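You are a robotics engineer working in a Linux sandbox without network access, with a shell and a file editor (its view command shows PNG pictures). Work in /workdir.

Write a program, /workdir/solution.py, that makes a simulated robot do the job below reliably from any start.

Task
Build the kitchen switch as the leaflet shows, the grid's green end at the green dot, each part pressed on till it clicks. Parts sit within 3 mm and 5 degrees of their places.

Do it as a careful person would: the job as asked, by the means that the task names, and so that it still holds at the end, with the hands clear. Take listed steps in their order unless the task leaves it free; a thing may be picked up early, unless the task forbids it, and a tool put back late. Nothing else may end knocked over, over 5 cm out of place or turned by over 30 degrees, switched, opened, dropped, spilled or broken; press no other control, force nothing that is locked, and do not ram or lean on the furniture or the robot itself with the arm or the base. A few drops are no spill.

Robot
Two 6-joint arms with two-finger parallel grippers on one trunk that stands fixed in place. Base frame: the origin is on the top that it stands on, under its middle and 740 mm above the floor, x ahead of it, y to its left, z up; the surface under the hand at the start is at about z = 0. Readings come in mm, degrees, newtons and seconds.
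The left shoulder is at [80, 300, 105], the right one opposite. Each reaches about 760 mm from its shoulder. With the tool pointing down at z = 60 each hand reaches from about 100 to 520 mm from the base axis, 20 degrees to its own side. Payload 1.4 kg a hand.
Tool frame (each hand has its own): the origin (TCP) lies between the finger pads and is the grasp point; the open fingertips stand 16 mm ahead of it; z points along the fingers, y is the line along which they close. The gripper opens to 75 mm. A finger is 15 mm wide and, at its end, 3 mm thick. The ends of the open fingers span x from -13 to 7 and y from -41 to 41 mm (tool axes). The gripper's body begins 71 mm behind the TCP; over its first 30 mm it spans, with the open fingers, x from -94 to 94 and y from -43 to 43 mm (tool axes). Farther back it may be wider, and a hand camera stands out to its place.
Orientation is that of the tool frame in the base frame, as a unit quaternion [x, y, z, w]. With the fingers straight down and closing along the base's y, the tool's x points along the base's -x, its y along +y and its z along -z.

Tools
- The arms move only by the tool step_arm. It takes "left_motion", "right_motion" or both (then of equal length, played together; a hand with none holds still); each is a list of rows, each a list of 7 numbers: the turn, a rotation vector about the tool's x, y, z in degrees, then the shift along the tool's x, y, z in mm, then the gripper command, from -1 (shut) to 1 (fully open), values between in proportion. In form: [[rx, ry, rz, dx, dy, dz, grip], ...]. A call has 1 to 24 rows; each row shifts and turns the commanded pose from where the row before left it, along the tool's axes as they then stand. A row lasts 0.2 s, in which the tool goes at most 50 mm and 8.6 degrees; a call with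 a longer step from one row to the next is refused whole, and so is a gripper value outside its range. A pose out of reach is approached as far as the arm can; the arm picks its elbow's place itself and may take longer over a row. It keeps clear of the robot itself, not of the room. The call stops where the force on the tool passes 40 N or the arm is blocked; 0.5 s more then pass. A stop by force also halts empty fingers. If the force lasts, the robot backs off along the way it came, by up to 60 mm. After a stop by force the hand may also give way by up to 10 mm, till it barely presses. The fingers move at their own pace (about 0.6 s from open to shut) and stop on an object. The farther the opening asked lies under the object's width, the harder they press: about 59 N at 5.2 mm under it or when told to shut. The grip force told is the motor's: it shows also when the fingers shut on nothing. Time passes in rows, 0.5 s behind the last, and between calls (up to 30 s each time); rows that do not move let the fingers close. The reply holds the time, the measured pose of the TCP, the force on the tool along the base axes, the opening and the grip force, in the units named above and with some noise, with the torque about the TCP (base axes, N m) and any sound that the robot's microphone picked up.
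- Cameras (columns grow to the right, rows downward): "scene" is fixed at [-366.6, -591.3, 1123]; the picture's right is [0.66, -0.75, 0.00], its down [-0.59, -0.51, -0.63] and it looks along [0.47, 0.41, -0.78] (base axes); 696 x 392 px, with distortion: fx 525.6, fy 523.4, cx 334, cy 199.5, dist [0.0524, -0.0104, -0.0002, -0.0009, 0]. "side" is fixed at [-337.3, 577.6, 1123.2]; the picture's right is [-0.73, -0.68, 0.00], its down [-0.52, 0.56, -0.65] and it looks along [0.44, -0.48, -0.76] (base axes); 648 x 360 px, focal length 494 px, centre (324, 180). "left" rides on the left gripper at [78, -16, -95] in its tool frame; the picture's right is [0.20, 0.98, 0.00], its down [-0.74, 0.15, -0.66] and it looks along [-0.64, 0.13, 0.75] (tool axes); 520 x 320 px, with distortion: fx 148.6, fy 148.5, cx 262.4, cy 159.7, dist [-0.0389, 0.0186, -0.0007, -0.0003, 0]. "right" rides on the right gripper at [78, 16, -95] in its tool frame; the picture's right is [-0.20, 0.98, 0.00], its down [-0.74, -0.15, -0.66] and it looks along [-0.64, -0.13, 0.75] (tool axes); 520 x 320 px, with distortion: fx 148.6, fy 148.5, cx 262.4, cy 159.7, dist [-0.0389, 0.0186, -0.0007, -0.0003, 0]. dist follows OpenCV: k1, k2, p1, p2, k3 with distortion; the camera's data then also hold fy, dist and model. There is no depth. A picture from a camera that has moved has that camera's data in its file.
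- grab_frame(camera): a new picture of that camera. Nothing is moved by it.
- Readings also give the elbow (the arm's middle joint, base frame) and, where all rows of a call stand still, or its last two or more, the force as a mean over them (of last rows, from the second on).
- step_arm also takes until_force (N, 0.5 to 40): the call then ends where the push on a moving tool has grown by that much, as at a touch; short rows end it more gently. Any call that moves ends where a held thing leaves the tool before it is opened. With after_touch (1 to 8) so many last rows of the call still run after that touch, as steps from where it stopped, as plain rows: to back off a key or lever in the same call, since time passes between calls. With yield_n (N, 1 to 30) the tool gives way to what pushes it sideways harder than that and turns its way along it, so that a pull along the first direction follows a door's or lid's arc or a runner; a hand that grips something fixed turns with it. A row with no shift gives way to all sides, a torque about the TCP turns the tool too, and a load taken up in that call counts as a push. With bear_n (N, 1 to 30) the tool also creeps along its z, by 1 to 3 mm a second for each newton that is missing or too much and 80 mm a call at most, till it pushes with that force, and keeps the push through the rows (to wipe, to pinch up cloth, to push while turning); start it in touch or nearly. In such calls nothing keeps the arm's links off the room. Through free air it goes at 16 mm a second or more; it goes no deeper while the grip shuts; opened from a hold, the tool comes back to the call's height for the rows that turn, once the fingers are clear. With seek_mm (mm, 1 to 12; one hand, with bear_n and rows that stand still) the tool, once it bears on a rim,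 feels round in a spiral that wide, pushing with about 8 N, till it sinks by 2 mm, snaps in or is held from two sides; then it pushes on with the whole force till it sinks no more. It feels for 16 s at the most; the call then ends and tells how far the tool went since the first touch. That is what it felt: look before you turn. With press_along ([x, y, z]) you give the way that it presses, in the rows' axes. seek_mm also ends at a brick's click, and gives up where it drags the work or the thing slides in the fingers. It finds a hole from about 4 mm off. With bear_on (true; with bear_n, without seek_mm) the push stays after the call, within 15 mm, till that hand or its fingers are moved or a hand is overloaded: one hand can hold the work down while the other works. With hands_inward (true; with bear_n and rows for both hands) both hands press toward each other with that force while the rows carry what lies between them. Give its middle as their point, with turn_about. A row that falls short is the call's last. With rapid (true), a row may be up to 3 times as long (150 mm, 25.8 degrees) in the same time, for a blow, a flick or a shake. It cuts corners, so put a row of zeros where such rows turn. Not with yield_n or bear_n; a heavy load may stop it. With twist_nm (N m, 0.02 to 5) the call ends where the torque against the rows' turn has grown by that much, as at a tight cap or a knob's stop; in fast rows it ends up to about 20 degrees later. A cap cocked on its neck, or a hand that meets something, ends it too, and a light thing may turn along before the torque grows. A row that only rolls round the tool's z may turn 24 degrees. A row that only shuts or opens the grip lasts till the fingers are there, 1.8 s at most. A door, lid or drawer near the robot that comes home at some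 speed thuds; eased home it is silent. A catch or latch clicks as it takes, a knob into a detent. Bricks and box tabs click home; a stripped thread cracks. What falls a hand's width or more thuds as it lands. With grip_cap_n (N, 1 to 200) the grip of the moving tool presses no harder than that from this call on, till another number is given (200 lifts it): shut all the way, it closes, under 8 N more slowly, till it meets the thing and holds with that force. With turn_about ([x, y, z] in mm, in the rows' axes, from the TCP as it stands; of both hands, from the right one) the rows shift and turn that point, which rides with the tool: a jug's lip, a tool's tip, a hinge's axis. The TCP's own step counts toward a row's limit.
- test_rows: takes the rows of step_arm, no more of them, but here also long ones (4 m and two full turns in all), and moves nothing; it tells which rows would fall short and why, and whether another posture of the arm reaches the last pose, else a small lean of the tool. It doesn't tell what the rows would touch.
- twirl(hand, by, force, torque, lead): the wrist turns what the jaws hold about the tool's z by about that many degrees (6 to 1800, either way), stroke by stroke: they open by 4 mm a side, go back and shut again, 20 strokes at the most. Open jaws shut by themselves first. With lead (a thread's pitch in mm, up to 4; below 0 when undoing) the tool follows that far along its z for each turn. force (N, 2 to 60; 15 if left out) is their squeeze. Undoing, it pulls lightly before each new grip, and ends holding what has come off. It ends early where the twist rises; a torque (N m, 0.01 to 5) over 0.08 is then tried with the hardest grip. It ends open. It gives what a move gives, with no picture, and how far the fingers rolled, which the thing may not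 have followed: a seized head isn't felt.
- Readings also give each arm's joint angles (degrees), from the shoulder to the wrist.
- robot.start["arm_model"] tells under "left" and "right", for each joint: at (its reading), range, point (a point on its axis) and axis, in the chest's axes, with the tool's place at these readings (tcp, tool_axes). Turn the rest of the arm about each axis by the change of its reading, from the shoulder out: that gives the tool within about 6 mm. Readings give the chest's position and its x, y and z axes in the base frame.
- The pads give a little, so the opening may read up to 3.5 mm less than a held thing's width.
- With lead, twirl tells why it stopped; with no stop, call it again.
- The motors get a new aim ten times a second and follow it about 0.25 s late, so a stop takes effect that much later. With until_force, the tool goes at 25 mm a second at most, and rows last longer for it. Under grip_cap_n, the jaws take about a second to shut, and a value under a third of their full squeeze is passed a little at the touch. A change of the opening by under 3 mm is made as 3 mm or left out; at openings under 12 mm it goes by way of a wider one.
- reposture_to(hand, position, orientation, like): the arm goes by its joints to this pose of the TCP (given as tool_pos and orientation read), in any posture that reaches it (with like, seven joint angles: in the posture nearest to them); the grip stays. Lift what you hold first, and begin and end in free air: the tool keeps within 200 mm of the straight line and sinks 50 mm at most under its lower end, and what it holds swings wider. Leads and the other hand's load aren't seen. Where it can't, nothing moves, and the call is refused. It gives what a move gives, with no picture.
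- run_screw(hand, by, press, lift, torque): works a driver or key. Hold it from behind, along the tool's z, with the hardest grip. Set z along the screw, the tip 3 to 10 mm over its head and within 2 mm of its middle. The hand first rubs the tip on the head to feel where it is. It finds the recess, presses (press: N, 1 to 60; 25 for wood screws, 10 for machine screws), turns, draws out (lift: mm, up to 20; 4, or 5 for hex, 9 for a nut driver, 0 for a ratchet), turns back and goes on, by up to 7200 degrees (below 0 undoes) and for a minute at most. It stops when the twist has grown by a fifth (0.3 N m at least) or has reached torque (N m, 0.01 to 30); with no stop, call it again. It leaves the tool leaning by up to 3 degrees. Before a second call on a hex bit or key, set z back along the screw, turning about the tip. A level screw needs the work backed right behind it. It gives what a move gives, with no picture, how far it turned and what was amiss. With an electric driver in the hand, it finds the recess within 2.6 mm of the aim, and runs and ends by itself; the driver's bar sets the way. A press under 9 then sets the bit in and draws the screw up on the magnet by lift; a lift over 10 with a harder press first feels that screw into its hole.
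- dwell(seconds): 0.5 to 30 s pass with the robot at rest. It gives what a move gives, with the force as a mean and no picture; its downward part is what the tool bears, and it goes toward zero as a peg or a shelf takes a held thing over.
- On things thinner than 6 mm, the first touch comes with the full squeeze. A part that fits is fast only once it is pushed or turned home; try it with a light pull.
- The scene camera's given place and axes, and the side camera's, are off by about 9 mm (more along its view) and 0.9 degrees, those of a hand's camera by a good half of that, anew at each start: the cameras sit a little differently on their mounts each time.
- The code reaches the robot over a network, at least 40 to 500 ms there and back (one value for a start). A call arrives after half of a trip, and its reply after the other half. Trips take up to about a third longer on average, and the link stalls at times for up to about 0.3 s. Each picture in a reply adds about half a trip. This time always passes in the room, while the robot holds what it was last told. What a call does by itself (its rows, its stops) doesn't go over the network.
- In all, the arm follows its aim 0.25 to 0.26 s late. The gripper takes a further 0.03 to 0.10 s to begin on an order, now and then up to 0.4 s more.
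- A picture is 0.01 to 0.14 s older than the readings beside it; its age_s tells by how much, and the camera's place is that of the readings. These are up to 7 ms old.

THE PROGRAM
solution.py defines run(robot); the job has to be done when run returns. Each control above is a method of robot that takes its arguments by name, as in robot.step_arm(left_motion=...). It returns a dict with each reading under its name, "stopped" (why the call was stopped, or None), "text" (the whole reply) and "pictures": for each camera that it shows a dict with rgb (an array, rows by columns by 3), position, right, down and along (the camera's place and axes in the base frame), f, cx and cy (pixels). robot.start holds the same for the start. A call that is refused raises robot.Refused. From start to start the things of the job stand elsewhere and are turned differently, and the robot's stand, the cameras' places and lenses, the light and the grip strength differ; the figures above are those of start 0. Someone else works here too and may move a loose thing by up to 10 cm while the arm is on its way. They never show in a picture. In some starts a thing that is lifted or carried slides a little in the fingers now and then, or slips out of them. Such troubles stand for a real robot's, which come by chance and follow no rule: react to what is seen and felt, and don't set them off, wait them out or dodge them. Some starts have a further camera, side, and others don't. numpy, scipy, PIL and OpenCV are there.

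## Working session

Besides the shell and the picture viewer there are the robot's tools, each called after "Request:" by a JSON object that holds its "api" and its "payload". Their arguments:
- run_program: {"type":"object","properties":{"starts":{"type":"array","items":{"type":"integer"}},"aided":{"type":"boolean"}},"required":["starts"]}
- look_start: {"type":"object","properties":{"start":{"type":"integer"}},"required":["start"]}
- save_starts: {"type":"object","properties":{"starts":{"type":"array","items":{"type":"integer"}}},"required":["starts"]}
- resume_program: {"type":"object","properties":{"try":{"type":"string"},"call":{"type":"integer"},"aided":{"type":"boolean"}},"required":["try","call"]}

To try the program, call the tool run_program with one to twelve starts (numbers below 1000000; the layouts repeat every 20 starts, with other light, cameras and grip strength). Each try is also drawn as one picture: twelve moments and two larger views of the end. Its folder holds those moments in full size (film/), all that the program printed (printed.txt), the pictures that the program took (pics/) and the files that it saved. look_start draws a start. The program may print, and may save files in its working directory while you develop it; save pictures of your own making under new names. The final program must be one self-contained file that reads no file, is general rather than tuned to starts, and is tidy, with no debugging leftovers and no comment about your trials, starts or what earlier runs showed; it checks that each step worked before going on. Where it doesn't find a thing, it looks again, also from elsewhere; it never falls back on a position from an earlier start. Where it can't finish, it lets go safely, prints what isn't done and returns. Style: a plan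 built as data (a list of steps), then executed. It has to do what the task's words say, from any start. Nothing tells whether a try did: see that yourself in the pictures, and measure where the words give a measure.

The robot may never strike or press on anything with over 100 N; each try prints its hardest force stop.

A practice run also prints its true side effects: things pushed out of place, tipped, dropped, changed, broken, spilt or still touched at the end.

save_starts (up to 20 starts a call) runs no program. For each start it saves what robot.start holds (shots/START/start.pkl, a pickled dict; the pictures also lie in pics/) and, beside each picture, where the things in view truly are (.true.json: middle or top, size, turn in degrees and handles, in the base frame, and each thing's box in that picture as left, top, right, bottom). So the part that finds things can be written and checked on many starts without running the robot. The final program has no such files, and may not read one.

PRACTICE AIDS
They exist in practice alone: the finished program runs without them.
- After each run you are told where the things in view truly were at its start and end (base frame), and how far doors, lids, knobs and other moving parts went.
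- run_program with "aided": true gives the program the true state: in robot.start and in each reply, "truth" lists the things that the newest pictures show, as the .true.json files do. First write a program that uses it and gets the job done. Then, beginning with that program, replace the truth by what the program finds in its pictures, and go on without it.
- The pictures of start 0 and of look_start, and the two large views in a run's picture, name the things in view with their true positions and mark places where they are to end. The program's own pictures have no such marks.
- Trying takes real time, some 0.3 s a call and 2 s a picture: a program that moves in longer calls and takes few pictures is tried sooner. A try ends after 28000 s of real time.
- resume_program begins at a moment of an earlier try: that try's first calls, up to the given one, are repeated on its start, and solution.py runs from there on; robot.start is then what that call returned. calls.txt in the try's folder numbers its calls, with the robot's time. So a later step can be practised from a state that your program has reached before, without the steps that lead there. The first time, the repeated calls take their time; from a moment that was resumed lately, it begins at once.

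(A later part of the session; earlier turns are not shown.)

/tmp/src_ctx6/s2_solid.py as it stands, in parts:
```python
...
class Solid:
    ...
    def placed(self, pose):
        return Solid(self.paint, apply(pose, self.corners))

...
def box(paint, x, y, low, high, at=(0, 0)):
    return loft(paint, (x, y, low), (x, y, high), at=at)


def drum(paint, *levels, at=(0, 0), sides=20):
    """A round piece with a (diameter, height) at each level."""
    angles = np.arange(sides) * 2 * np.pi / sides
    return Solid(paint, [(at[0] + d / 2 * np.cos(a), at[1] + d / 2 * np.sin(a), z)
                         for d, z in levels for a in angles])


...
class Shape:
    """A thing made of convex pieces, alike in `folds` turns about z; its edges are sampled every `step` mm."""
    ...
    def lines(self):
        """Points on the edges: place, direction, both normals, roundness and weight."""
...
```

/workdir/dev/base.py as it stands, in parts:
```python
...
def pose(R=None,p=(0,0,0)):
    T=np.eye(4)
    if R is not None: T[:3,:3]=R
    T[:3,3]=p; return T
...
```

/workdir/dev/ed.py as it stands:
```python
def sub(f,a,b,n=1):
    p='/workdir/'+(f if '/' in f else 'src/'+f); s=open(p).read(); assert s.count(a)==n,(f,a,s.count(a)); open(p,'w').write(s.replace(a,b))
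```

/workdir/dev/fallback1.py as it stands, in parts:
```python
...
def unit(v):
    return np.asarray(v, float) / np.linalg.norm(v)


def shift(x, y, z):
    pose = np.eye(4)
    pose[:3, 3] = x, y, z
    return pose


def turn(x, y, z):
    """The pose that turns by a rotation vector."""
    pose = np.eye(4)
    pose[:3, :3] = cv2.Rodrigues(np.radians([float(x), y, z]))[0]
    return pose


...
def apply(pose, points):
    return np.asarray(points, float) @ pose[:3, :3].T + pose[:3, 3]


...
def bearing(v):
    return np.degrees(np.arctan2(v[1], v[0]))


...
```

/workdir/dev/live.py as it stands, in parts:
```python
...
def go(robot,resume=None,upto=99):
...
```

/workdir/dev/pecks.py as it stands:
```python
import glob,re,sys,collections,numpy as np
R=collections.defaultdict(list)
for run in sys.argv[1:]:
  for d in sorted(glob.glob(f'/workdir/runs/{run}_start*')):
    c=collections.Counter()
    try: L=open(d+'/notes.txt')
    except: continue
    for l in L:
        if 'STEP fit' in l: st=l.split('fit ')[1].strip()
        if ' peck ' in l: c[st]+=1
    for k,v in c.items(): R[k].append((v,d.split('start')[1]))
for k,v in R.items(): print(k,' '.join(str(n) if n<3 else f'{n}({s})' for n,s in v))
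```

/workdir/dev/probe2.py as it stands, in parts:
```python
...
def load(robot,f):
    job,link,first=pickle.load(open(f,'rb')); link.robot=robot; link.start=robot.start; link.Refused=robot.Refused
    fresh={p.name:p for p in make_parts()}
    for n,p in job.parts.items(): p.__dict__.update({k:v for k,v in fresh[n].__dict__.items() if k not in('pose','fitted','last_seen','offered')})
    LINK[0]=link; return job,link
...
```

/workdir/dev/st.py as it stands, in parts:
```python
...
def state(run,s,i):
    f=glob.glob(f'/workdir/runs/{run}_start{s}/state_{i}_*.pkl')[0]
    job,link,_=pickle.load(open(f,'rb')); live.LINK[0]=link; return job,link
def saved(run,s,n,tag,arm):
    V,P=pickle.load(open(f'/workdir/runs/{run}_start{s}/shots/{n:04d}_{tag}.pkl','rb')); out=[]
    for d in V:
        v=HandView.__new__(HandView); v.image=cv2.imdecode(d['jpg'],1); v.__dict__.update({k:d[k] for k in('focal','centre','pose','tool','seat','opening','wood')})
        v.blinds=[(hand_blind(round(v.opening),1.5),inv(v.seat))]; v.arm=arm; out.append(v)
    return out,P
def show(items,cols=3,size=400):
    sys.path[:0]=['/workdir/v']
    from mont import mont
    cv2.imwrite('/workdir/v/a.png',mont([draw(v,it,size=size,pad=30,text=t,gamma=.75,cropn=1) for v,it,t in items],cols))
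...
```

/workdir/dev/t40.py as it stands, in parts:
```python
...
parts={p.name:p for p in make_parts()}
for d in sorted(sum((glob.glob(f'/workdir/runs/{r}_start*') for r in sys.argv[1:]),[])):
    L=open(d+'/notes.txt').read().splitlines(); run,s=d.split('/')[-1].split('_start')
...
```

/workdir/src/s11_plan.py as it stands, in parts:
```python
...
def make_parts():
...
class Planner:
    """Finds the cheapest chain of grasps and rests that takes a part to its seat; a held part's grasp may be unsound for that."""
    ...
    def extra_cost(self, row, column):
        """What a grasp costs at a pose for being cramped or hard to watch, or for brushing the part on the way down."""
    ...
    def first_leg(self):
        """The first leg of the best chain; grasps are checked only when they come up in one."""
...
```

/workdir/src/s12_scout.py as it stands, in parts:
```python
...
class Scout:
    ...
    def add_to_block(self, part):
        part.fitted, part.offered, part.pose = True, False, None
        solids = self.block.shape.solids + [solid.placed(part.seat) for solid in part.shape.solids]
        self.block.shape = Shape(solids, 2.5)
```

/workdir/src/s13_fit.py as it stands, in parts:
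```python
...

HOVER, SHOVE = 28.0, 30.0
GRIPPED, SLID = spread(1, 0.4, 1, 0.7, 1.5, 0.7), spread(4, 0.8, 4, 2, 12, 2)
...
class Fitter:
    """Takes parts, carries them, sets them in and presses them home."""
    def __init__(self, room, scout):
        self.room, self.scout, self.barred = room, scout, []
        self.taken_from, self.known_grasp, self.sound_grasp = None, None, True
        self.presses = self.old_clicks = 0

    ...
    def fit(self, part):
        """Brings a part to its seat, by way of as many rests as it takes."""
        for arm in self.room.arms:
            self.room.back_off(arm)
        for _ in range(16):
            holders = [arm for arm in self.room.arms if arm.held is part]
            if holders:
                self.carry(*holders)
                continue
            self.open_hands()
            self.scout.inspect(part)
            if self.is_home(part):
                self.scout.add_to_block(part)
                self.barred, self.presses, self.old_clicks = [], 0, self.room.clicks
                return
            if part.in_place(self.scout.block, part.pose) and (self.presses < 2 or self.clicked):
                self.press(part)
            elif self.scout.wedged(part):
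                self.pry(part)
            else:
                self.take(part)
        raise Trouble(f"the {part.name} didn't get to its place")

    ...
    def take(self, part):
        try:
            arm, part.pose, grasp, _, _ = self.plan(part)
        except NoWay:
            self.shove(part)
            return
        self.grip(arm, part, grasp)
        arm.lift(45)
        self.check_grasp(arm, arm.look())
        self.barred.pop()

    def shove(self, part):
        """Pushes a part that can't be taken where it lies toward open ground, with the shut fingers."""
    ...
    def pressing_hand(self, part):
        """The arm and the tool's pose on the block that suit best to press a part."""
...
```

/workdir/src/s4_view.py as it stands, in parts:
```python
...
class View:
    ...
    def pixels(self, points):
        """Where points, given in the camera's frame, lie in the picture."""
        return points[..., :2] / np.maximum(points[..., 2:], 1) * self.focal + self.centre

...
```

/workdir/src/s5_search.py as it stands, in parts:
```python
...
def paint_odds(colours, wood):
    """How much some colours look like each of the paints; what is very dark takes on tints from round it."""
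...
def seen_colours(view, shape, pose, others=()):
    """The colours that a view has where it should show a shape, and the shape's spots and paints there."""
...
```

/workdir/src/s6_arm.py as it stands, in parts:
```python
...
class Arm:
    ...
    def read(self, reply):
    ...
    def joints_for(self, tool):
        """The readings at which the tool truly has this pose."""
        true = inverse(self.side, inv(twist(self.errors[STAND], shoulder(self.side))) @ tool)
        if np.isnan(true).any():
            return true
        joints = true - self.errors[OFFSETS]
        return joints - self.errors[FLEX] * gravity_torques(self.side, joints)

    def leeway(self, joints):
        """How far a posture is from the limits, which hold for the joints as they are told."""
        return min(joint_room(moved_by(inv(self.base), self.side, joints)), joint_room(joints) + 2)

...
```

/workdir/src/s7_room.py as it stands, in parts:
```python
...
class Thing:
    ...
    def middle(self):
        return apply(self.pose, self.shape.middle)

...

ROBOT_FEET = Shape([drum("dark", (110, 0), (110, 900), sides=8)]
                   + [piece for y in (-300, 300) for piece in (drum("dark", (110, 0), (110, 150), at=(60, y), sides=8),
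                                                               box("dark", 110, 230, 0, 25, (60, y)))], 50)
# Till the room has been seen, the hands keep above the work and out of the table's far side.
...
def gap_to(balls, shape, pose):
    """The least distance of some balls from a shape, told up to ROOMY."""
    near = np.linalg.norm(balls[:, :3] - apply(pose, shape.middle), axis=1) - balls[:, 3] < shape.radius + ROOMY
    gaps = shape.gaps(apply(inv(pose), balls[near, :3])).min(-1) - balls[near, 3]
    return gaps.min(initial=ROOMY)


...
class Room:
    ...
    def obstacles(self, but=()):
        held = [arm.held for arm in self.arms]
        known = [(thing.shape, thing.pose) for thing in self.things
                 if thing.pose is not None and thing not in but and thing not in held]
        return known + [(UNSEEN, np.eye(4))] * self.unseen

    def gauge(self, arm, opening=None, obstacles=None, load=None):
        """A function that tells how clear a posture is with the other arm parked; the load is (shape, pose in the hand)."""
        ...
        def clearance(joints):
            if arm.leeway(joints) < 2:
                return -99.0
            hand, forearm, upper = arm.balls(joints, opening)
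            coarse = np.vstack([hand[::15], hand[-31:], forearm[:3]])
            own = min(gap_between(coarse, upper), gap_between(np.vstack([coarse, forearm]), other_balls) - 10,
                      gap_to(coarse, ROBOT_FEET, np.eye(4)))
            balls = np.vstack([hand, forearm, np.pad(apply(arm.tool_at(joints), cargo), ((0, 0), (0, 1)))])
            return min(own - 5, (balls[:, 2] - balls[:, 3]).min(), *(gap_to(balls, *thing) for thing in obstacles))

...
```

View /workdir/v/a.png

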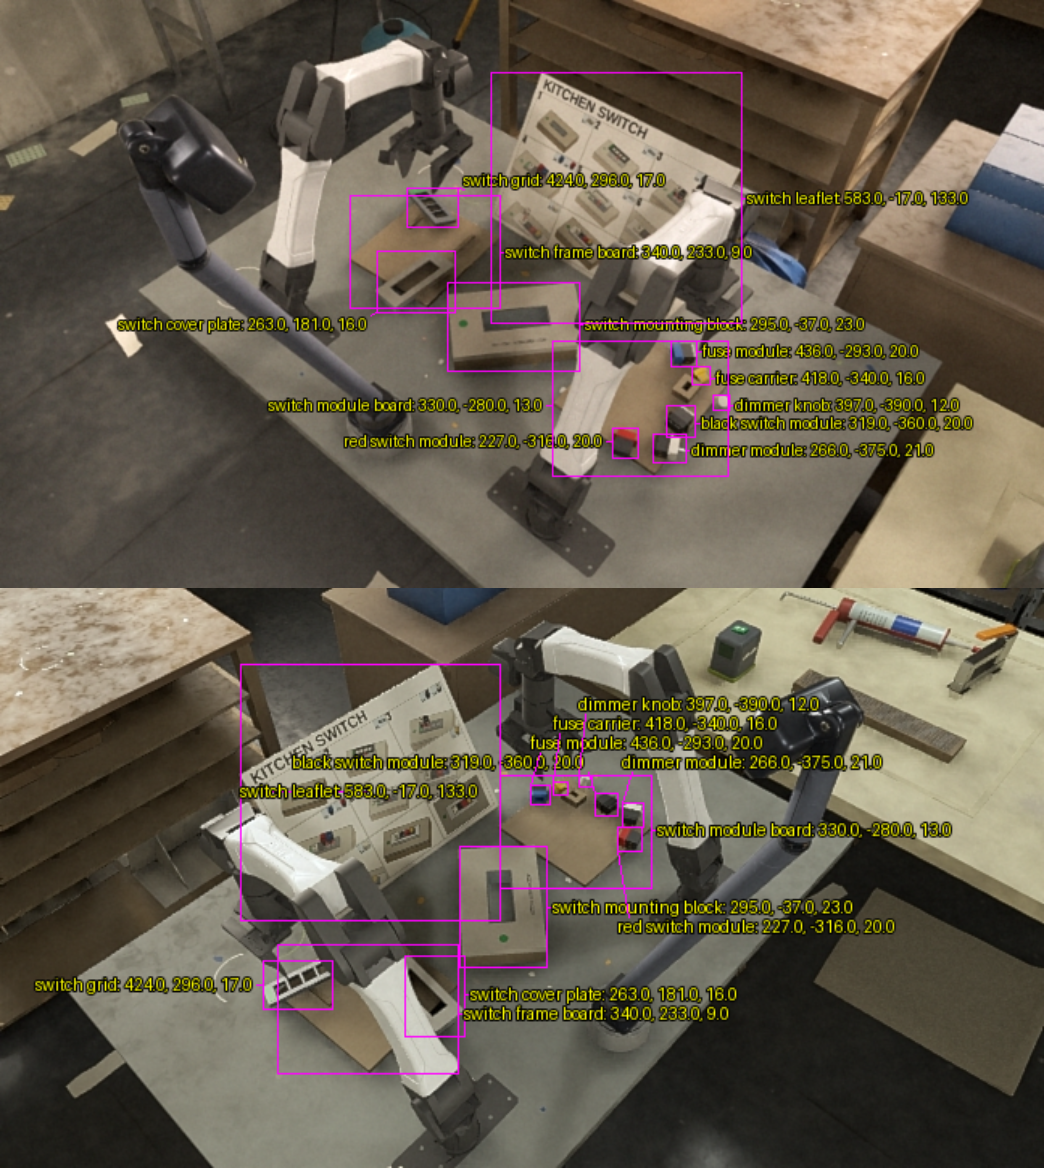

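```bash
cd /workdir; cat > dev/t44.py <<'E'
from st import *
import json
def cam(s,name):
    d=pickle.load(open(f'/workdir/shots/{s}/start.pkl','rb'))['pictures'].get(name)
    return d
a,b=cam(0,'scene'),cam(0,'side')
def ray(d,u,v):
    K=np.array([[d['f'],0,d['cx']],[0,d.get('fy',d['f']),d['cy']],[0,0,1]]); p=cv2.undistortPoints(np.array([[[u,v]]],float),K,np.array(d.get('dist',[0]*5),float))[0,0]
    return np.array(d['position']),unit(np.array(d['along'])+p[0]*np.array(d['right'])+p[1]*np.array(d['down']))
def tri(p,q):
    (o1,r1),(o2,r2)=ray(a,p[0]/1.5,p[1]/1.5),ray(b,q[0]/1.611,(q[1]-588)/1.611)
    t=np.linalg.lstsq(np.c_[r1,-r2],o2-o1,rcond=None)[0]; return (o1+r1*t[0]+o2+r2*t[1])/2,np.linalg.norm(o1+r1*t[0]-o2-r2*t[1])
for p,q in [((383,430),(618,1035)),((372,398),(622,1005)),((190,255),(800,840)),((140,135),(848,712)),((215,160),(810,720))]: print(*tri(p,q))
ims=[]
for s in (0,1,2,3,5,7):
    d=cam(s,'scene'); im=cv2.resize(d['rgb'][...,::-1],None,fx=2,fy=2)
    def px(P):
        P=np.array(P,float)-d['position']; c=np.array([P@d['right'],P@d['down'],P@d['along']])
        return tuple(np.int32(2*cv2.projectPoints(c[None],np.zeros(3),np.zeros(3),np.array([[d['f'],0,d['cx']],[0,d.get('fy',d['f']),d['cy']],[0,0,1]]),np.array(d.get('dist',[0]*5),float))[0][0,0]))
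    for z in (0,100,200,300,400,500):
        for t in np.arange(24)*np.pi/12: cv2.circle(im,px((55*np.cos(t),55*np.sin(t),z)),1,(0,255,0),-1)
    x,y=px((0,0,250)); ims.append(cv2.copyMakeBorder(im,300,300,300,300,0)[y+100:y+500,x+100:x+500])
cv2.imwrite('/workdir/v/a.png',np.vstack([np.hstack(ims[:3]),np.hstack(ims[3:])]))
E
cd dev; python3 t44.py
```

```text
[ -2.93  -9.99 -42.53] 9.281526509934555
[-4.6  -4.9  57.12] 6.265487116645204
[-169.35  -13.12  539.77] 0.9054663071349547
[-166.66  -20.29  692.6 ] 2.35727723398919
[-126.68  -44.75  650.85] 3.2369489138291128
```

View /workdir/v/a.png

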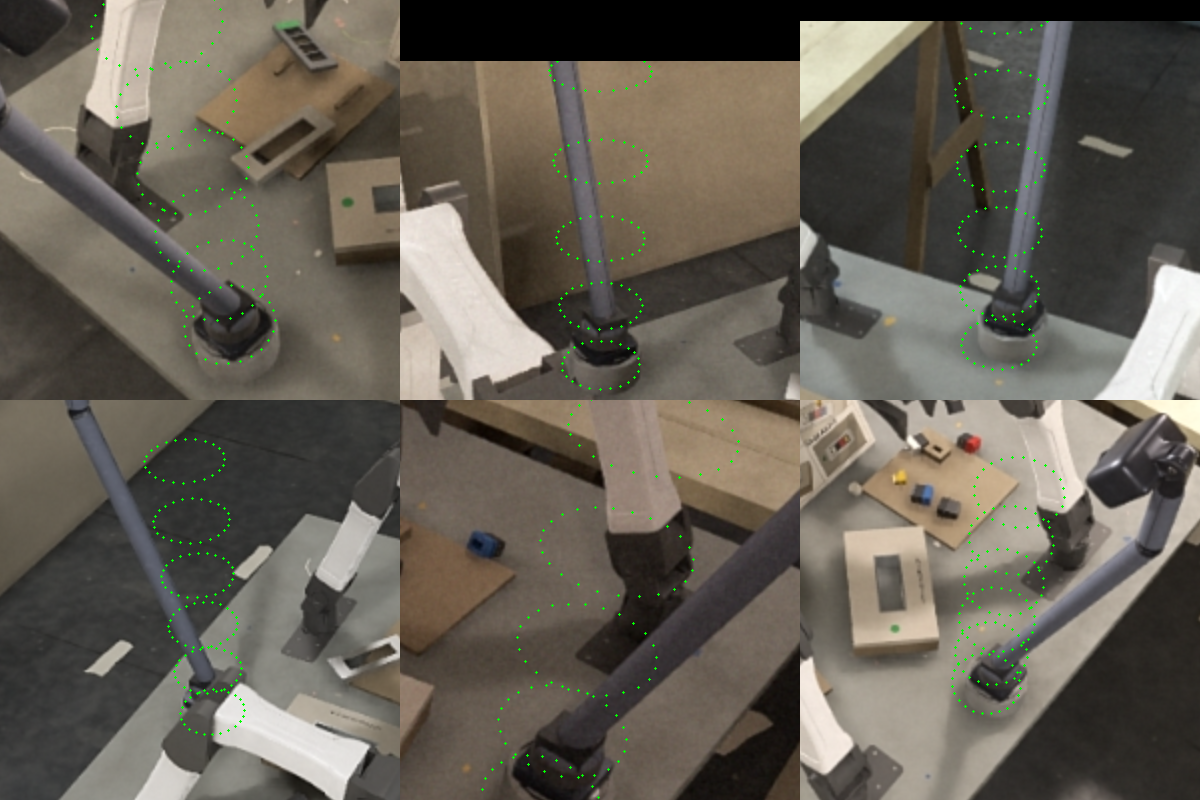

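```bash
cd /workdir; sed -n '/^def box/,/^def ring/p' src/s2_solid.py; python3 - <<'E'
import sys; sys.path[:0]=['dev']
from ed import sub
sub('s7_room.py','''ROBOT_FEET = Shape([drum("dark", (110, 0), (110, 900), sides=8)]
                   + [piece for y in (-300, 300) for piece in (drum("dark", (110, 0), (110, 150), at=(60, y), sides=8),
                                                               box("dark", 110, 230, 0, 25, (60, y)))], 50)''',
'''TRUNK = Shape([drum("dark", (110, 0), (110, 115), sides=8), drum("dark", (60, 0), (60, 540), sides=8).placed(shift(0, 0, 60) @ turn(0, -19, 0)),
               box("dark", 200, 200, 540, 760, (-130, 0))]
              + [piece for y in (-300, 300) for piece in (drum("dark", (110, 0), (110, 150), at=(60, y), sides=8),
                                                          box("dark", 110, 230, 0, 25, (60, y)))], 50)''')
sub('s7_room.py','gap_to(coarse, ROBOT_FEET,','gap_to(coarse, TRUNK,')
sub('s13_fit.py','''        except NoWay:
            self.shove(part)
            return
''','''        except NoWay:
            if self.shoves == MOST_SHOVES:
                raise
            self.shoves += 1
            self.shove(part)
            return
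''')
sub('s13_fit.py','HOVER, SHOVE = 28.0, 30.0','HOVER, SHOVE, MOST_SHOVES = 28.0, 30.0, 5')
sub('s13_fit.py','self.presses = self.old_clicks = 0','self.presses = self.shoves = self.old_clicks = 0')
sub('s13_fit.py','self.barred, self.presses, self.old_clicks = [], 0, self.room.clicks','self.barred, self.presses, self.shoves, self.old_clicks = [], 0, 0, self.room.clicks')
E
grep -n ROBOT_FEET src/*.py; cat dev/par; ls runs/0{28,29,31,35}_start*/state_1_* | wc -l
cat > dev/t45.py <<'E'
from st import *
import sys,time
import s6_arm
for m in list(sys.modules.values()):
    if getattr(m,'note',None) is live.note: m.note=lambda *a:None
def trial(run,s,move):
    job,link=state(run,s,1); fresh={p.name:p for p in make_parts()}
    for n,p in job.parts.items(): p.__dict__.update({k:v for k,v in fresh[n].__dict__.items() if k not in('pose','fitted','last_seen','offered')})
    room,block=job.room,job.scout.block; out=[]
    if move is not None:
        rng=np.random.default_rng(move+s*100)
        for _ in range(200):
            a=rng.uniform(0,6.3); pose=shift(80*np.cos(a),80*np.sin(a),0)@block.pose
            pts=np.pad(apply(pose,BLOCK.lines[0]),((0,0),(0,1))); pts[:,2]=5
            if min(gap_to(pts,*t) for t in room.obstacles([block])+[(TRUNK,np.eye(4))])>5: break
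        else: return
        block.pose=pose
    for step in PLAN[1:]:
        part=job.parts[step.subject]
        if part.pose is None: out.append('?')
        else:
            try:
                P=Planner(room,block,part,[],True); P.first_leg(); r='%.1f'%P.best[0]
            except NoWay:
                seat=any(np.isfinite(P.costs[r,c]) and np.isfinite(P.extra_cost(r,c)) for r in range(P.count,2*P.count) for c in range(len(P.holds)))
                start=any(np.isfinite(P.costs[r,c]) and np.isfinite(P.extra_cost(r,c)) for r in range(P.count) for c in range(len(P.holds)))
                r='NONE(%s start%d seat%d)'%(part.name,start,seat)
            arm,tool=job.fitter.pressing_hand(part); q=arm.joints_for(block.pose@tool)
            cl=room.gauge(arm,part.tips.opening,room.obstacles([part,block]))(q)
            out.append(r+('' if arm.leeway(q)>5 and cl>3 else '/PRESS %.0f %.0f'%(arm.leeway(q),cl)))
        job.scout.add_to_block(part)
    print(run,s,move,np.round(block.middle[:2]),round(bearing(block.pose[:,0])),*out,flush=True)
runs={}
for f in sorted(glob.glob('/workdir/runs/0[23]*_start*/state_1_*')):
    run,s=f.split('/')[3].split('_start')
    if run>='028': runs[int(s)%20]=(run,int(s))
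k=int(sys.argv[1])
for i in sorted(runs)[k::2]:
    for move in eval(sys.argv[2]): trial(*runs[i],move)
E
cd dev; (timeout 560 python3 t45.py 0 "[None]" > /tmp/a0 2>&1 & timeout 560 python3 t45.py 1 "[None]" > /tmp/a1 2>&1; wait); cat /tmp/a0 /tmp/a1
```

```text
def box(paint, x, y, low, high, at=(0, 0)):
    return loft(paint, (x, y, low), (x, y, high), at=at)


def drum(paint, *levels, at=(0, 0), sides=20):
    """A round piece with a (diameter, height) at each level."""
    angles = np.arange(sides) * 2 * np.pi / sides
    return Solid(paint, [(at[0] + d / 2 * np.cos(a), at[1] + d / 2 * np.sin(a), z)
                         for d, z in levels for a in angles])


def ring(paint, outer, inner, low, high):
#!/bin/bash
# par script [starts...] : runs on two cores
export OMP_NUM_THREADS=1 OPENBLAS_NUM_THREADS=1; cd /workdir; s=$1; shift; a=("$@"); [ ${#a[@]} = 0 ] && a=(0 1 2 3 4 5 6 9 11 14 16 19); n=$(( (${#a[@]}+1)/2 ))
python3 $s ${a[@]:0:n} > /tmp/a.txt 2>&1 & python3 $s ${a[@]:n} > /tmp/b.txt 2>&1; wait; cat /tmp/a.txt /tmp/b.txt
30
031 20 None [295. -37.] -43 1.2 3.3 2.2 3.1 3.1 1.0 NONE(fuse carrier start0 seat1) 1.1
031 22 None [345. 111.] -9 1.1 2.4 4.0 3.7 3.9 1.0 3.3 1.3
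035 24 None [230.  36.] 5 1.1 3.1 4.0 3.5 2.3 1.0 2.3 1.0
035 26 None [ 249. -115.] -31 1.2 ? 3.5 3.1 ? 1.2 3.2 1.3
035 28 None [300. -17.] 170 1.2 3.2 3.2 3.6 3.0 1.0 4.1 1.1
031 30 None [346. -73.] 38 2.9 4.5 3.2 3.1 3.3 2.6 4.2 1.0
035 32 None [257.  59.] -79 1.2 3.9 3.6 3.4 4.5 1.0 4.1 3.7
031 34 None [258. -56.] -6 1.2 3.5 2.6 2.2 2.1 1.0 3.4 1.0
031 36 None [346.  -4.] 172 1.8 4.0 2.3 3.1 3.2 1.0 2.1 1.0
028 18 None [236.  19.] 144 1.1 ? 2.6 3.5 3.8 1.3 1.9 1.1
035 21 None [244. -82.] 154 1.2 3.8 2.5 2.5 3.6 1.2 3.1 1.2
035 23 None [244.  12.] -180 1.2 ? 3.8 3.9 3.4 1.7 3.1 1.1
029 5 None [252.  80.] -166 1.1 3.0 3.3 3.9 2.7 1.0 NONE(fuse carrier start0 seat1) 1.1
035 27 None [247. -32.] -45 2.5 3.1 3.8 2.6 2.3 1.2 2.2 2.5
035 29 None [236. -79.] -38 1.2 2.1 3.4 3.4 3.1 1.2 2.1 1.0
029 11 None [251. -36.] 167 1.7 3.4 3.2 4.1 3.0 1.0 3.2 1.0
031 33 None [258.  48.] -164 1.1 3.2 3.5 3.2 4.0 1.0 2.8 3.7
031 35 None [299.  58.] -89 1.4 3.7 3.8 4.8 3.9 1.2 3.5 1.2
029 17 None [245. -31.] 164 2.4 2.3 1.0 3.2 3.1 1.1 3.4 1.0
031 39 None [310.  70.] -90 2.9 3.3 3.3 3.3 3.6 1.0 5.0 1.2
```

```bash
cd /workdir/dev; (timeout 570 python3 t45.py 0 "[1,2]" > /tmp/a0 2>&1 & timeout 570 python3 t45.py 1 "[1,2]" > /tmp/a1 2>&1; wait); cat /tmp/a0 /tmp/a1
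```

```text
031 20 1 [224.  -0.] -43 1.2 3.3 2.2 3.1 2.3 1.0 NONE(fuse carrier start0 seat1) 1.1
031 20 2 [227.   6.] -43 1.2 3.3 2.2 3.1 2.3 1.0 NONE(fuse carrier start0 seat1) 1.1
031 22 1 [338.  31.] -9 1.1 2.3 3.8 3.7 4.4 1.0 3.3 1.0
031 22 2 [325.  34.] -9 1.1 2.3 3.8 3.6 3.8 1.0 3.2 1.0
035 24 1 [304.  68.] 5 1.1 3.1 4.0 3.7 3.2 1.0 4.2 1.0
035 24 2 [297.  80.] 5 1.1 3.3 4.0 3.7 3.2 1.0 4.3 1.0
035 26 1 [171. -97.] -31 1.1 ? 3.5 3.1 ? 1.0 3.2 1.3
035 26 2 [327. -99.] -31 1.8 ? 3.6 3.1 ? 1.5 3.2 1.3
035 28 1 [242. -72.] 170 1.2 3.2 3.2 3.5 3.0 1.0 4.1 1.1
035 28 2 [247.  44.] 170 1.2 3.2 3.2 3.5 3.0 1.0 4.0 1.1
031 30 1 [267. -58.] 38 1.3 4.2 3.2 3.1 3.3 1.0 3.6 1.0
031 30 2 [267. -90.] 38 1.3 4.3 3.2 3.1 3.3 1.0 4.2 1.0
035 32 1 [335.  77.] -79 1.2 4.0 3.7 3.6 4.2 1.0 4.1 3.9
035 32 2 [179.  44.] -79 1.2 3.7 3.5 3.4 4.6 1.0 4.1 3.7
031 34 1 [ 288. -130.] -6 1.9 3.5 3.2 2.5 2.3 1.6 3.8 1.0
031 34 2 [ 263. -136.] -6 1.7 3.5 3.2 2.2 2.3 1.3 3.8 1.0
031 36 1 [267.  -9.] 172 1.8 3.7 2.3 3.1 3.2 1.0 2.1 1.0
031 36 2 [316. -78.] 172 1.9 4.3 2.3 3.1 3.2 1.3 2.1 1.0
028 18 1 [309.  50.] 144 1.1 ? 3.4 3.7 3.9 1.3 1.9 1.1
028 18 2 [315.  29.] 144 1.1 ? 2.6 3.6 3.9 1.3 1.9 1.1
035 21 1 [306. -32.] 154 1.2 3.8 2.5 2.5 3.6 1.2 3.2 1.2
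035 21 2 [293. -19.] 154 1.2 3.8 2.5 2.5 3.5 1.2 3.2 1.2
035 23 1 [289. -54.] -180 1.2 ? 4.0 3.9 2.6 1.7 4.0 1.3
035 23 2 [205.  82.] -180 1.2 ? 3.8 3.2 3.4 1.7 3.1 1.1
029 5 1 [332.  79.] -166 1.1 3.9 3.4 3.9 2.4 1.0 NONE(fuse carrier start0 seat1) 1.3
029 5 2 [303. 141.] -166 1.1 3.1 3.6 3.8 2.5 1.0 NONE(fuse carrier start0 seat1) 1.8
035 27 1 [327. -32.] -45 2.7 3.1 4.1 2.6 2.3 1.7 2.2 2.5
035 27 2 [194.  28.] -45 2.5 3.1 3.8 2.6 2.3 1.1 2.2 2.5
035 29 1 [ 159. -103.] -38 1.1 2.1 3.4 3.4 2.4 1.1 2.1 1.0
035 29 2 [316. -75.] -38 1.7 2.1 3.4 3.4 3.0 1.9 2.1 1.0
029 11 1 [312. -87.] 167 1.9 4.4 3.2 3.9 2.8 1.6 2.4 1.0
029 11 2 [174. -59.] 167 1.7 3.4 3.2 3.9 2.8 1.0 2.5 1.0
031 33 1 [180.  68.] -164 1.1 3.0 3.7 2.7 3.9 1.0 2.8 3.7
031 33 2 [239. 126.] -164 1.1 3.4 3.4 2.7 3.8 1.0 2.6 4.0
031 35 1 [234. 105.] -89 1.4 3.8 3.8 4.6 3.8 1.2 3.5 1.2
031 35 2 [376.  79.] -89 1.4 3.8 4.0 4.4 3.8 1.2 3.6 1.8
029 17 1 [312.  14.] 164 2.4 2.3 1.0 2.2 3.3 1.2 3.4 1.1
029 17 2 [323. -10.] 164 2.5 2.3 1.0 2.2 3.5 2.1 3.4 1.0
031 39 1 [390.  62.] -90 2.9 3.1 3.6 3.4 3.6 1.0 5.0 1.7
031 39 2 [230.  75.] -90 2.9 3.2 3.3 3.3 3.4 1.0 5.0 1.1
```

```bash
cd /workdir; cat > solution.py <<'E'
import sys;sys.path[:0]=['/workdir/dev']
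import live
def run(robot):
    import s13_fit
    s13_fit.Fitter.shoves=0
    live.go(robot,'/workdir/runs/035_start23/state_7_646.pkl')
E
for s in 23 24 28; do echo == $s; grep -B7 -A8 "TROUBLE the \(dimmer\|black\)" runs/035_start$s/notes.txt | grep -v "land\|descend" | cut -c1-140; done; echo == 32; grep -B12 -A6 "stopped in" runs/035_start32/notes.txt | cut -c1-150; python3 dev/pecks.py 035; grep -c "too high" runs/035*/notes.txt; grep MOVED runs/035_start{21,24,26,27,28,29,32}/notes.txt | cut -c1-140
```

```text
== 23
 259    touch [-1.49  0.34 -8.83 -0.66 -0.32 -0.82] lead [ 0.22  2.11  1.19 -0.69 -0.21  0.22]
 260     push 8 [284.01  12.31  89.82] [-1.2 -2.7  8.2]
 261     push 14 [284.21  12.15  88.5 ] [ 0.2  0.  13.9]
 262    >> heard: snap
 263    pressed [-1.59  0.77 -0.79  0.09  0.21 -0.84]
 275   refind block 0.34 [-0.2   0.76 -0.26 -0.15 -0.07  0.08]
 275   recognised dimmer 0.09 None
 275 TROUBLE the dimmer is no longer where it was
 275 STEP fit dimmer
 291   refind block 0.29 [ 0.22 -0.54 -0.43 -0.22 -0.   -0.04]
 291   recognised dimmer 0.17 (array([280.49,  12.65,  53.  ]), 1)
 302   refind block 0.28 [-0.2   0.89 -0.19 -0.07 -0.06  0.05]
 302   recognised dimmer 0.14 (array([280.02,  11.66,  53.6 ]), 1)
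 302   HOME? dimmer 0.14 0.7 0.5 1.3 True 1
 302 STEP fit black switch
 313   recognised black switch 0.39 (array([ 290.81, -253.94,   20.94]), 87)
== 24
 245    touch [ 1.    0.73 -7.96 -0.84 -0.35  0.17] lead [ 0.09  2.47  0.05 -0.21  0.3  -0.09]
 246     push 8 [196.45  33.18  89.61] [-0.2 -0.1  9.7]
 247     push 14 [196.52  32.84  87.59] [-0.3 -1.5 14.3]
 248    >> heard: snap
 249    pressed [ 0.52  1.25 -0.32  0.02  0.19  0.17]
 262   refind block 0.33 [-0.29  0.47 -0.2   0.15  0.14  0.07]
 262   recognised dimmer 0.08 None
 262 TROUBLE the dimmer is no longer where it was
 262 STEP fit dimmer
 280   refind block 0.30 [ 0.32 -0.16 -0.02  0.07  0.01  0.05]
 280   recognised dimmer 0.13 (array([193.78,  32.35,  53.11]), 1)
 290   refind block 0.35 [-0.32 -0.01 -0.3   0.18  0.23 -0.  ]
 290   recognised dimmer 0.17 (array([193.29,  32.31,  53.33]), 1)
 290   HOME? dimmer 0.17 0.2 0.3 1.1 True 1
 290 STEP fit black switch
 300   recognised black switch 0.41 (array([ 425.41, -104.35,   20.95]), 87)
== 28
 237    >> heard: snap
 238    pressed [ 0.83  1.22 -1.56  0.05  0.14 -0.54]
 249   refind block 0.63 [ 0.07  0.15 -0.12  0.06 -0.07  0.05]
 249   recognised dimmer 0.33 (array([335.59, -22.46,  53.37]), 3)
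 249   HOME? dimmer 0.33 0.2 0.3 3.1 True 1
 249 STEP fit black switch
 259   recognised black switch 0.08 None
 259 TROUBLE the black switch is no longer where it was
 259 STEP fit black switch
 278   refind board 0.45 [ 0.14 -0.24 -0.02  0.07 -0.2   0.02]
 278   recognised black switch 0.49 (array([ 338.66, -238.34,   21.56]), 87)
 289   recognised black switch 0.50 (array([ 338.5 , -237.67,   21.43]), 88)
 289   HOME? black switch 0.50 224.7 -31.4 104.9 False 0
 289   plan 3.35 r+29(z10 o46) r-57(z9 o46) r+0(z9 o46) r+0(z29 o46)
 292    spot 0.42 1.00 [-0.11 -0.33  1.03  0.29  0.21  0.  ]
== 32
 483    block 0.65 [ 0.55  0.33  0.62 -0.28 -0.09  0.  ]
 487    land 4 0.29
 488    peck 0.0 0.0 [ 0.04  0.59 15.79 -0.43 -0.38 -0.38] lead [ 0.19  0.89 -0.26  0.7  -0.11  0.04]
 489    slid [ 0.37  0.52  7.88  0.3   0.22 -0.14] lead [ 0.3   0.02  0.63 -0.83  0.03 -0.08]
 490     push 6 [266.06  10.07  82.64] [-1.1 -1.4  6.9]
 496    block 0.45 [ 0.34  1.07  0.4  -0.09  0.19  0.02]
 496    stands 0.47 0.80 [ 0.54 -0.08  9.44 -0.91  0.01  0.83]
 496    land 0 0.56
 497    touch [-0.91  1.16 -8.08  0.65 -0.78 -0.19] lead [ 0.17  2.41 -0.12  0.11  0.4   0.1 ]
 498     push 8 [261.64  26.14  89.01] [-1.9 -1.9  9.2]
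 499     push 14 [261.74  26.22  87.26] [-1.6 -1.9 13.9]
 500    >> heard: snap
 500    >> stopped in row 4 (right hand): the force on the tool passed its limit at 40 N (the readings are from after the stop); the commanded pose is
 502    pressed [-1.25  1.   -0.63 -0.07  0.27 -0.23]
 516   refind block 0.36 [-0.06  0.51  0.36 -0.16  0.17  0.01]
 516   recognised fuse module 0.31 (array([263.27,  22.46,  48.11]), 1)
 516   HOME? fuse module 0.31 0.7 0.4 1.6 True 1
 516 STEP fit cover
 527   recognised cover 0.44 (array([237.33, 379.16,  16.4 ]), 0)
grid 1 1 1 1 1 1 1 1
dimmer 1 1 1 1 2 1 1 1
black switch 1 4(23) 1 1 1 1 2 1
red switch 1 1 1 1 1 1 1 1
fuse module 1 1 1 1 1 1 1 1
cover 2 2 2 2 2 1 2 1
fuse carrier 1 1 2 1 1 1 2
knob 1 1 1 1 1 1 1
runs/035_start21/notes.txt:0
runs/035_start23/notes.txt:0
runs/035_start24/notes.txt:0
runs/035_start26/notes.txt:0
runs/035_start27/notes.txt:0
runs/035_start28/notes.txt:0
runs/035_start29/notes.txt:0
runs/035_start32/notes.txt:0
runs/035_start21/notes.txt: 345 MOVED fuse carrier [276.0, -352.0, 16.0] [271.0, -351.0, 16.0] 166.0 176.0
runs/035_start28/notes.txt: 208 MOVED black switch module [271.0, -269.0, 20.0] [338.0, -237.0, 20.0] 106.0 103.0
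```

Request:
{"api": "resume_program", "payload": {"try": "035_start23", "call": 646, "aided": true}}

```text
start 23: the program ran to its end; ended at 2049 s after 137 calls; force stops 0; side effects: none; picture: runs/036_start23/film.png
truly, at the start (base frame, mm): switch mounting block middle [244.0, 11.0, 23.0], turned 180.0 degrees; switch grid middle [343.0, 311.0, 18.0], turned -73.0 degrees; dimmer module middle [378.0, -324.0, 21.0], turned 11.0 degrees; black switch module middle [289.0, -254.0, 20.0], turned 172.0 degrees; red switch module middle [254.0, -197.0, 20.0], turned -69.0 degrees; fuse module middle [317.0, -321.0, 20.0], turned -18.0 degrees; switch cover plate middle [191.0, 242.0, 16.0], turned 54.0 degrees; fuse carrier middle [280.0, -158.0, 16.0], turned -86.0 degrees; dimmer knob middle [226.0, -142.0, 17.0], turned -17.0 degrees; switch frame board middle [292.0, 269.0, 9.0], turned -94.0 degrees; switch module board middle [288.0, -237.0, 13.0], turned -87.0 degrees; switch leaflet middle [548.0, 11.0, 133.0], turned -92.0 degrees
truly, at the end (base frame, mm): switch mounting block middle [244.0, 11.0, 23.0], turned 180.0 degrees; switch grid middle [244.0, 11.0, 47.0], turned -180.0 degrees; dimmer module middle [281.0, 11.0, 53.0], turned -180.0 degrees; black switch module middle [256.0, 11.0, 49.0], turned -180.0 degrees; red switch module middle [232.0, 11.0, 49.0], turned 180.0 degrees; fuse module middle [207.0, 11.0, 48.0], turned 0.0 degrees; switch cover plate middle [244.0, 11.0, 52.0], turned -180.0 degrees; fuse carrier middle [207.0, 11.0, 64.0], turned -180.0 degrees; dimmer knob middle [281.0, 11.0, 75.0], turned 29.0 degrees; switch module board middle [289.0, -237.0, 13.0], turned -86.0 degrees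; switch frame board middle [292.0, 269.0, 9.0], turned -94.0 degrees
cpu 31 calls 783
```

```bash
cd /workdir; cat > dev/t42.py <<'E'
from st import *
import sys,re,collections
R=collections.defaultdict(list); it=[]
order=[s.subject for s in PLAN]
for d in sorted(sum((glob.glob(f'/workdir/runs/{r}_start*') for r in sys.argv[1:]),[])):
    L=open(d+'/notes.txt').read().splitlines(); run,s=d.split('/')[-1].split('_start')
    for l in L:
        m=re.match(r' *(\d+) +HOME\? ([a-z ]+) (\d\.\d+) (\S+)',l)
        if not m or float(m.group(4))>3 or float(m.group(3))>0.21: continue
        n,name=int(m.group(1)),m.group(2)
        if not os.path.exists(f'{d}/shots/{n:04d}_inspect.pkl'): continue
        job,_=state(run,s,order.index(name)); part=job.parts[name]; sh=part.shape
        V,P=saved(run,s,n,'inspect',None); others=[(job.scout.block.shape,shift(0,0,-1.5)@job.scout.block.pose)]
        odds={}
        for v in V:
            colours,_,paints=seen_colours(v,sh,P[0],others)
            for paint,values in zip(PAINTS,paint_odds(colours,v.wood)): odds.setdefault(paint,[]).extend(values[paints==paint])
        f=Fit(sh,P[0],V,RESTING,NEAR[:-1],others)
        print(run,s,n,name,m.group(3),'edges %.2f'%f.score,'share',np.round([m.share for m in f.matches],2),{k:(len(v),round(float(np.mean(v)),2)) for k,v in odds.items() if len(v)})
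        if name=='dimmer' and len(it)<9: it+=[(v,[(sh,P[0])],f'{s}/{n}') for v in V]
show(it,3,380)
E
cd dev; python3 t42.py 035 031 029
```

```text
031 20 318 dimmer 0.20 edges 0.35 share [0.82 0.69 0.9 ] {'dark': (4, 0.77), 'white': (535, 0.49)}
031 20 648 cover 0.21 edges 0.37 share [0.6  0.74 0.61] {'white': (1083, 0.32)}
031 33 415 black switch 0.21 edges 0.26 share [0.83 0.9  1.  ] {'dark': (598, 0.97)}
031 33 653 cover 0.21 edges 0.36 share [0.75 0.54 0.74] {'white': (1074, 0.55)}
031 35 261 dimmer 0.19 edges 0.31 share [0.81 0.76 0.8 ] {'dark': (9, 0.53), 'white': (532, 0.78)}
035 23 302 dimmer 0.14 edges 0.30 share [0.82 0.79 0.88] {'dark': (4, 0.5), 'white': (515, 0.29)}
035 23 418 black switch 0.21 edges 0.20 share [0.93 0.83 0.88] {'dark': (600, 1.0)}
035 23 503 red switch 0.21 edges 0.25 share [0.93 0.86 0.93] {'red': (559, 1.0), 'dark': (51, 0.78)}
035 23 646 cover 0.16 edges 0.37 share [0.74 0.64 0.62] {'white': (1122, 0.26)}
035 24 290 dimmer 0.17 edges 0.33 share [0.75 0.72 0.71] {'dark': (6, 0.76), 'white': (521, 0.37)}
035 24 583 cover 0.17 edges 0.33 share [0.66 0.48 0.62] {'white': (1148, 0.29)}
035 29 237 dimmer 0.21 edges 0.28 share [0.82 0.79 0.8 ] {'white': (527, 0.52)}
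035 29 545 cover 0.21 edges 0.38 share [0.61 0.67 0.53] {'white': (1107, 0.31)}
035 32 265 dimmer 0.19 edges 0.42 share [0.82 0.88 0.77] {'dark': (7, 0.96), 'white': (549, 0.44)}
```

View /workdir/v/a.png

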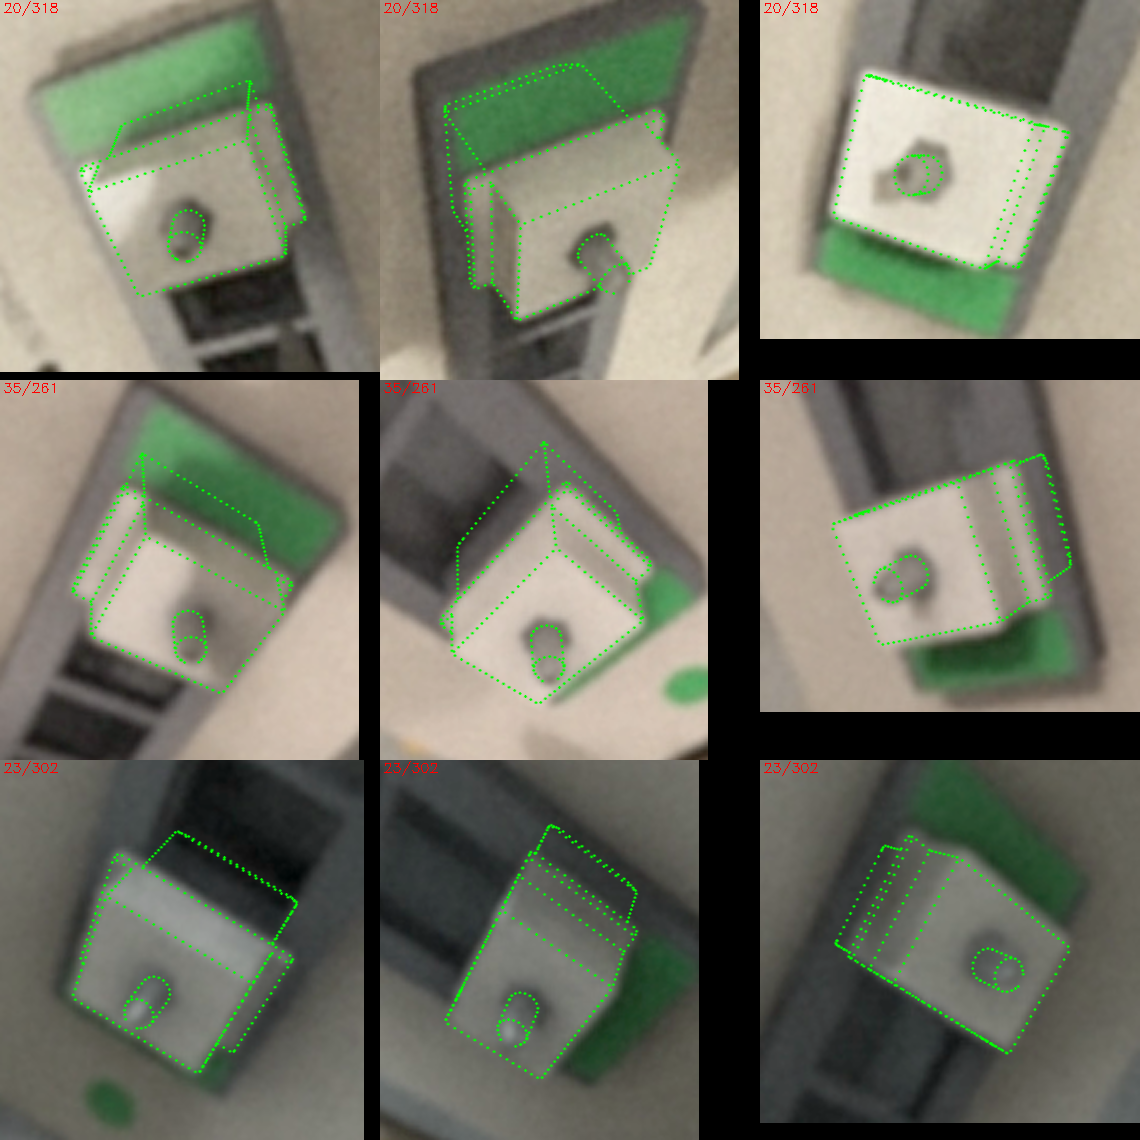

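```bash
cd /workdir; cat > dev/t46.py <<'E'
from st import *
import sys,re,collections
R=collections.defaultdict(list)
order=[s.subject for s in PLAN]
CIRCLE=np.array([(np.cos(a),np.sin(a),0) for a in np.arange(16)*np.pi/8])
def shade(view,shape,pose,k,q):
    m=apply(inv(view.pose)@pose,shape.middle)
    c=view.colours(view.pixels(m+CIRCLE*(shape.radius*k[0]+k[1]))[None])[0].mean(1)
    return np.clip(np.percentile(c,q)/view.wood.mean(),0.5,1)
def score(V,sh,pose,others,k=None,q=None):
    odds={}
    for v in V:
        colours,_,paints=seen_colours(v,sh,pose,others)
        for paint,values in zip(PAINTS,paint_odds(colours,v.wood*(shade(v,sh,pose,k,q) if k else 1))): odds.setdefault(paint,[]).extend(values[paints==paint])
    few = 5 + 0.05 * sum(map(len, odds.values()))
    return min((np.mean(values) for values in odds.values() if len(values) > few), default=0.5)
opts=[(None,None),((1,5),75),((1,5),50),((.6,20),60)]
for d in sorted(sum((glob.glob(f'/workdir/runs/{r}_start*') for r in sys.argv[1:]),[])):
    L=open(d+'/notes.txt').read().splitlines(); run,s=d.split('/')[-1].split('_start'); cache={}
    for l in L:
        m=re.match(r' *(\d+) +HOME\? ([a-z ]+) (\d\.\d+) (\S+)',l)
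        if not m: continue
        n,name=int(m.group(1)),m.group(2)
        if not os.path.exists(f'{d}/shots/{n:04d}_inspect.pkl') or n>900: continue
        if name not in cache: cache={name:state(run,s,order.index(name))[0]}
        job=cache[name]; sh=job.parts[name].shape; seated=float(m.group(4))<3
        V,P=saved(run,s,n,'inspect',None); others=[(job.scout.block.shape,shift(0,0,-1.5)@job.scout.block.pose)]*seated
        R[name,seated].append([score(V,sh,P[0],others,*o) for o in opts]+[score(V,sh,shift(45,0,0)@P[0],others,*o) for o in opts])
for k,v in sorted(R.items()): v=np.array(v); print('%-14s'%k[0],int(k[1]),len(v),'min',v[:,:4].min(0),'p10',np.percentile(v[:,:4],10,axis=0),'med',np.median(v[:,:4],0),'off p90',np.percentile(v[:,4:],90,axis=0))
E
cd dev; python3 t46.py 035 031 029
```

```text
black switch   0 43 min [0.66 0.66 0.53 0.66] p10 [0.76 0.74 0.66 0.73] med [0.89 0.88 0.83 0.87] off p90 [0.41 0.25 0.14 0.21]
black switch   1 23 min [0.44 0.44 0.39 0.42] p10 [0.74 0.74 0.7  0.74] med [0.95 0.95 0.92 0.95] off p90 [0.85 0.77 0.64 0.77]
cover          0 27 min [0.34 0.37 0.5  0.45] p10 [0.66 0.68 0.7  0.68] med [0.82 0.82 0.84 0.83] off p90 [0.52 0.52 0.56 0.55]
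cover          1 23 min [0.22 0.25 0.37 0.28] p10 [0.3  0.32 0.4  0.32] med [0.53 0.55 0.6  0.56] off p90 [0.64 0.64 0.69 0.67]
dimmer         0 41 min [0.41 0.39 0.37 0.39] p10 [0.52 0.52 0.47 0.51] med [0.73 0.7  0.62 0.71] off p90 [0.21 0.21 0.19 0.2 ]
dimmer         1 23 min [0.29 0.5  0.62 0.52] p10 [0.45 0.54 0.71 0.56] med [0.71 0.72 0.82 0.74] off p90 [0.2  0.2  0.14 0.12]
fuse carrier   0 54 min [0.65 0.65 0.65 0.65] p10 [0.87 0.87 0.87 0.87] med [0.93 0.93 0.93 0.93] off p90 [0. 0. 0. 0.]
fuse carrier   1 23 min [0.77 0.77 0.77 0.77] p10 [0.8 0.8 0.8 0.8] med [0.93 0.93 0.93 0.93] off p90 [0.01 0.01 0.01 0.01]
fuse module    0 41 min [0.45 0.45 0.34 0.43] p10 [0.62 0.62 0.62 0.62] med [0.79 0.77 0.72 0.76] off p90 [0.02 0.02 0.02 0.02]
fuse module    1 23 min [0.76 0.76 0.76 0.76] p10 [0.82 0.82 0.81 0.81] med [0.89 0.89 0.89 0.89] off p90 [0.03 0.03 0.01 0.02]
grid           0 31 min [0.56 0.54 0.49 0.53] p10 [0.66 0.66 0.66 0.66] med [0.92 0.91 0.86 0.87] off p90 [0. 0. 0. 0.]
grid           1 23 min [0.87 0.86 0.82 0.83] p10 [0.89 0.89 0.87 0.88] med [0.95 0.94 0.94 0.94] off p90 [0.75 0.74 0.67 0.72]
knob           0 25 min [0.55 0.55 0.64 0.55] p10 [0.62 0.7  0.71 0.69] med [0.79 0.82 0.84 0.82] off p90 [0.67 0.74 0.77 0.75]
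knob           1 29 min [0.55 0.55 0.68 0.56] p10 [0.69 0.77 0.78 0.75] med [0.84 0.86 0.89 0.88] off p90 [0.78 0.78 0.79 0.78]
red switch     0 43 min [0.47 0.44 0.31 0.45] p10 [0.58 0.57 0.48 0.56] med [0.75 0.72 0.69 0.71] off p90 [0. 0. 0. 0.]
red switch     1 23 min [0.7 0.7 0.7 0.7] p10 [0.82 0.82 0.82 0.82] med [0.96 0.96 0.96 0.96] off p90 [0.02 0.01 0.01 0.01]
```

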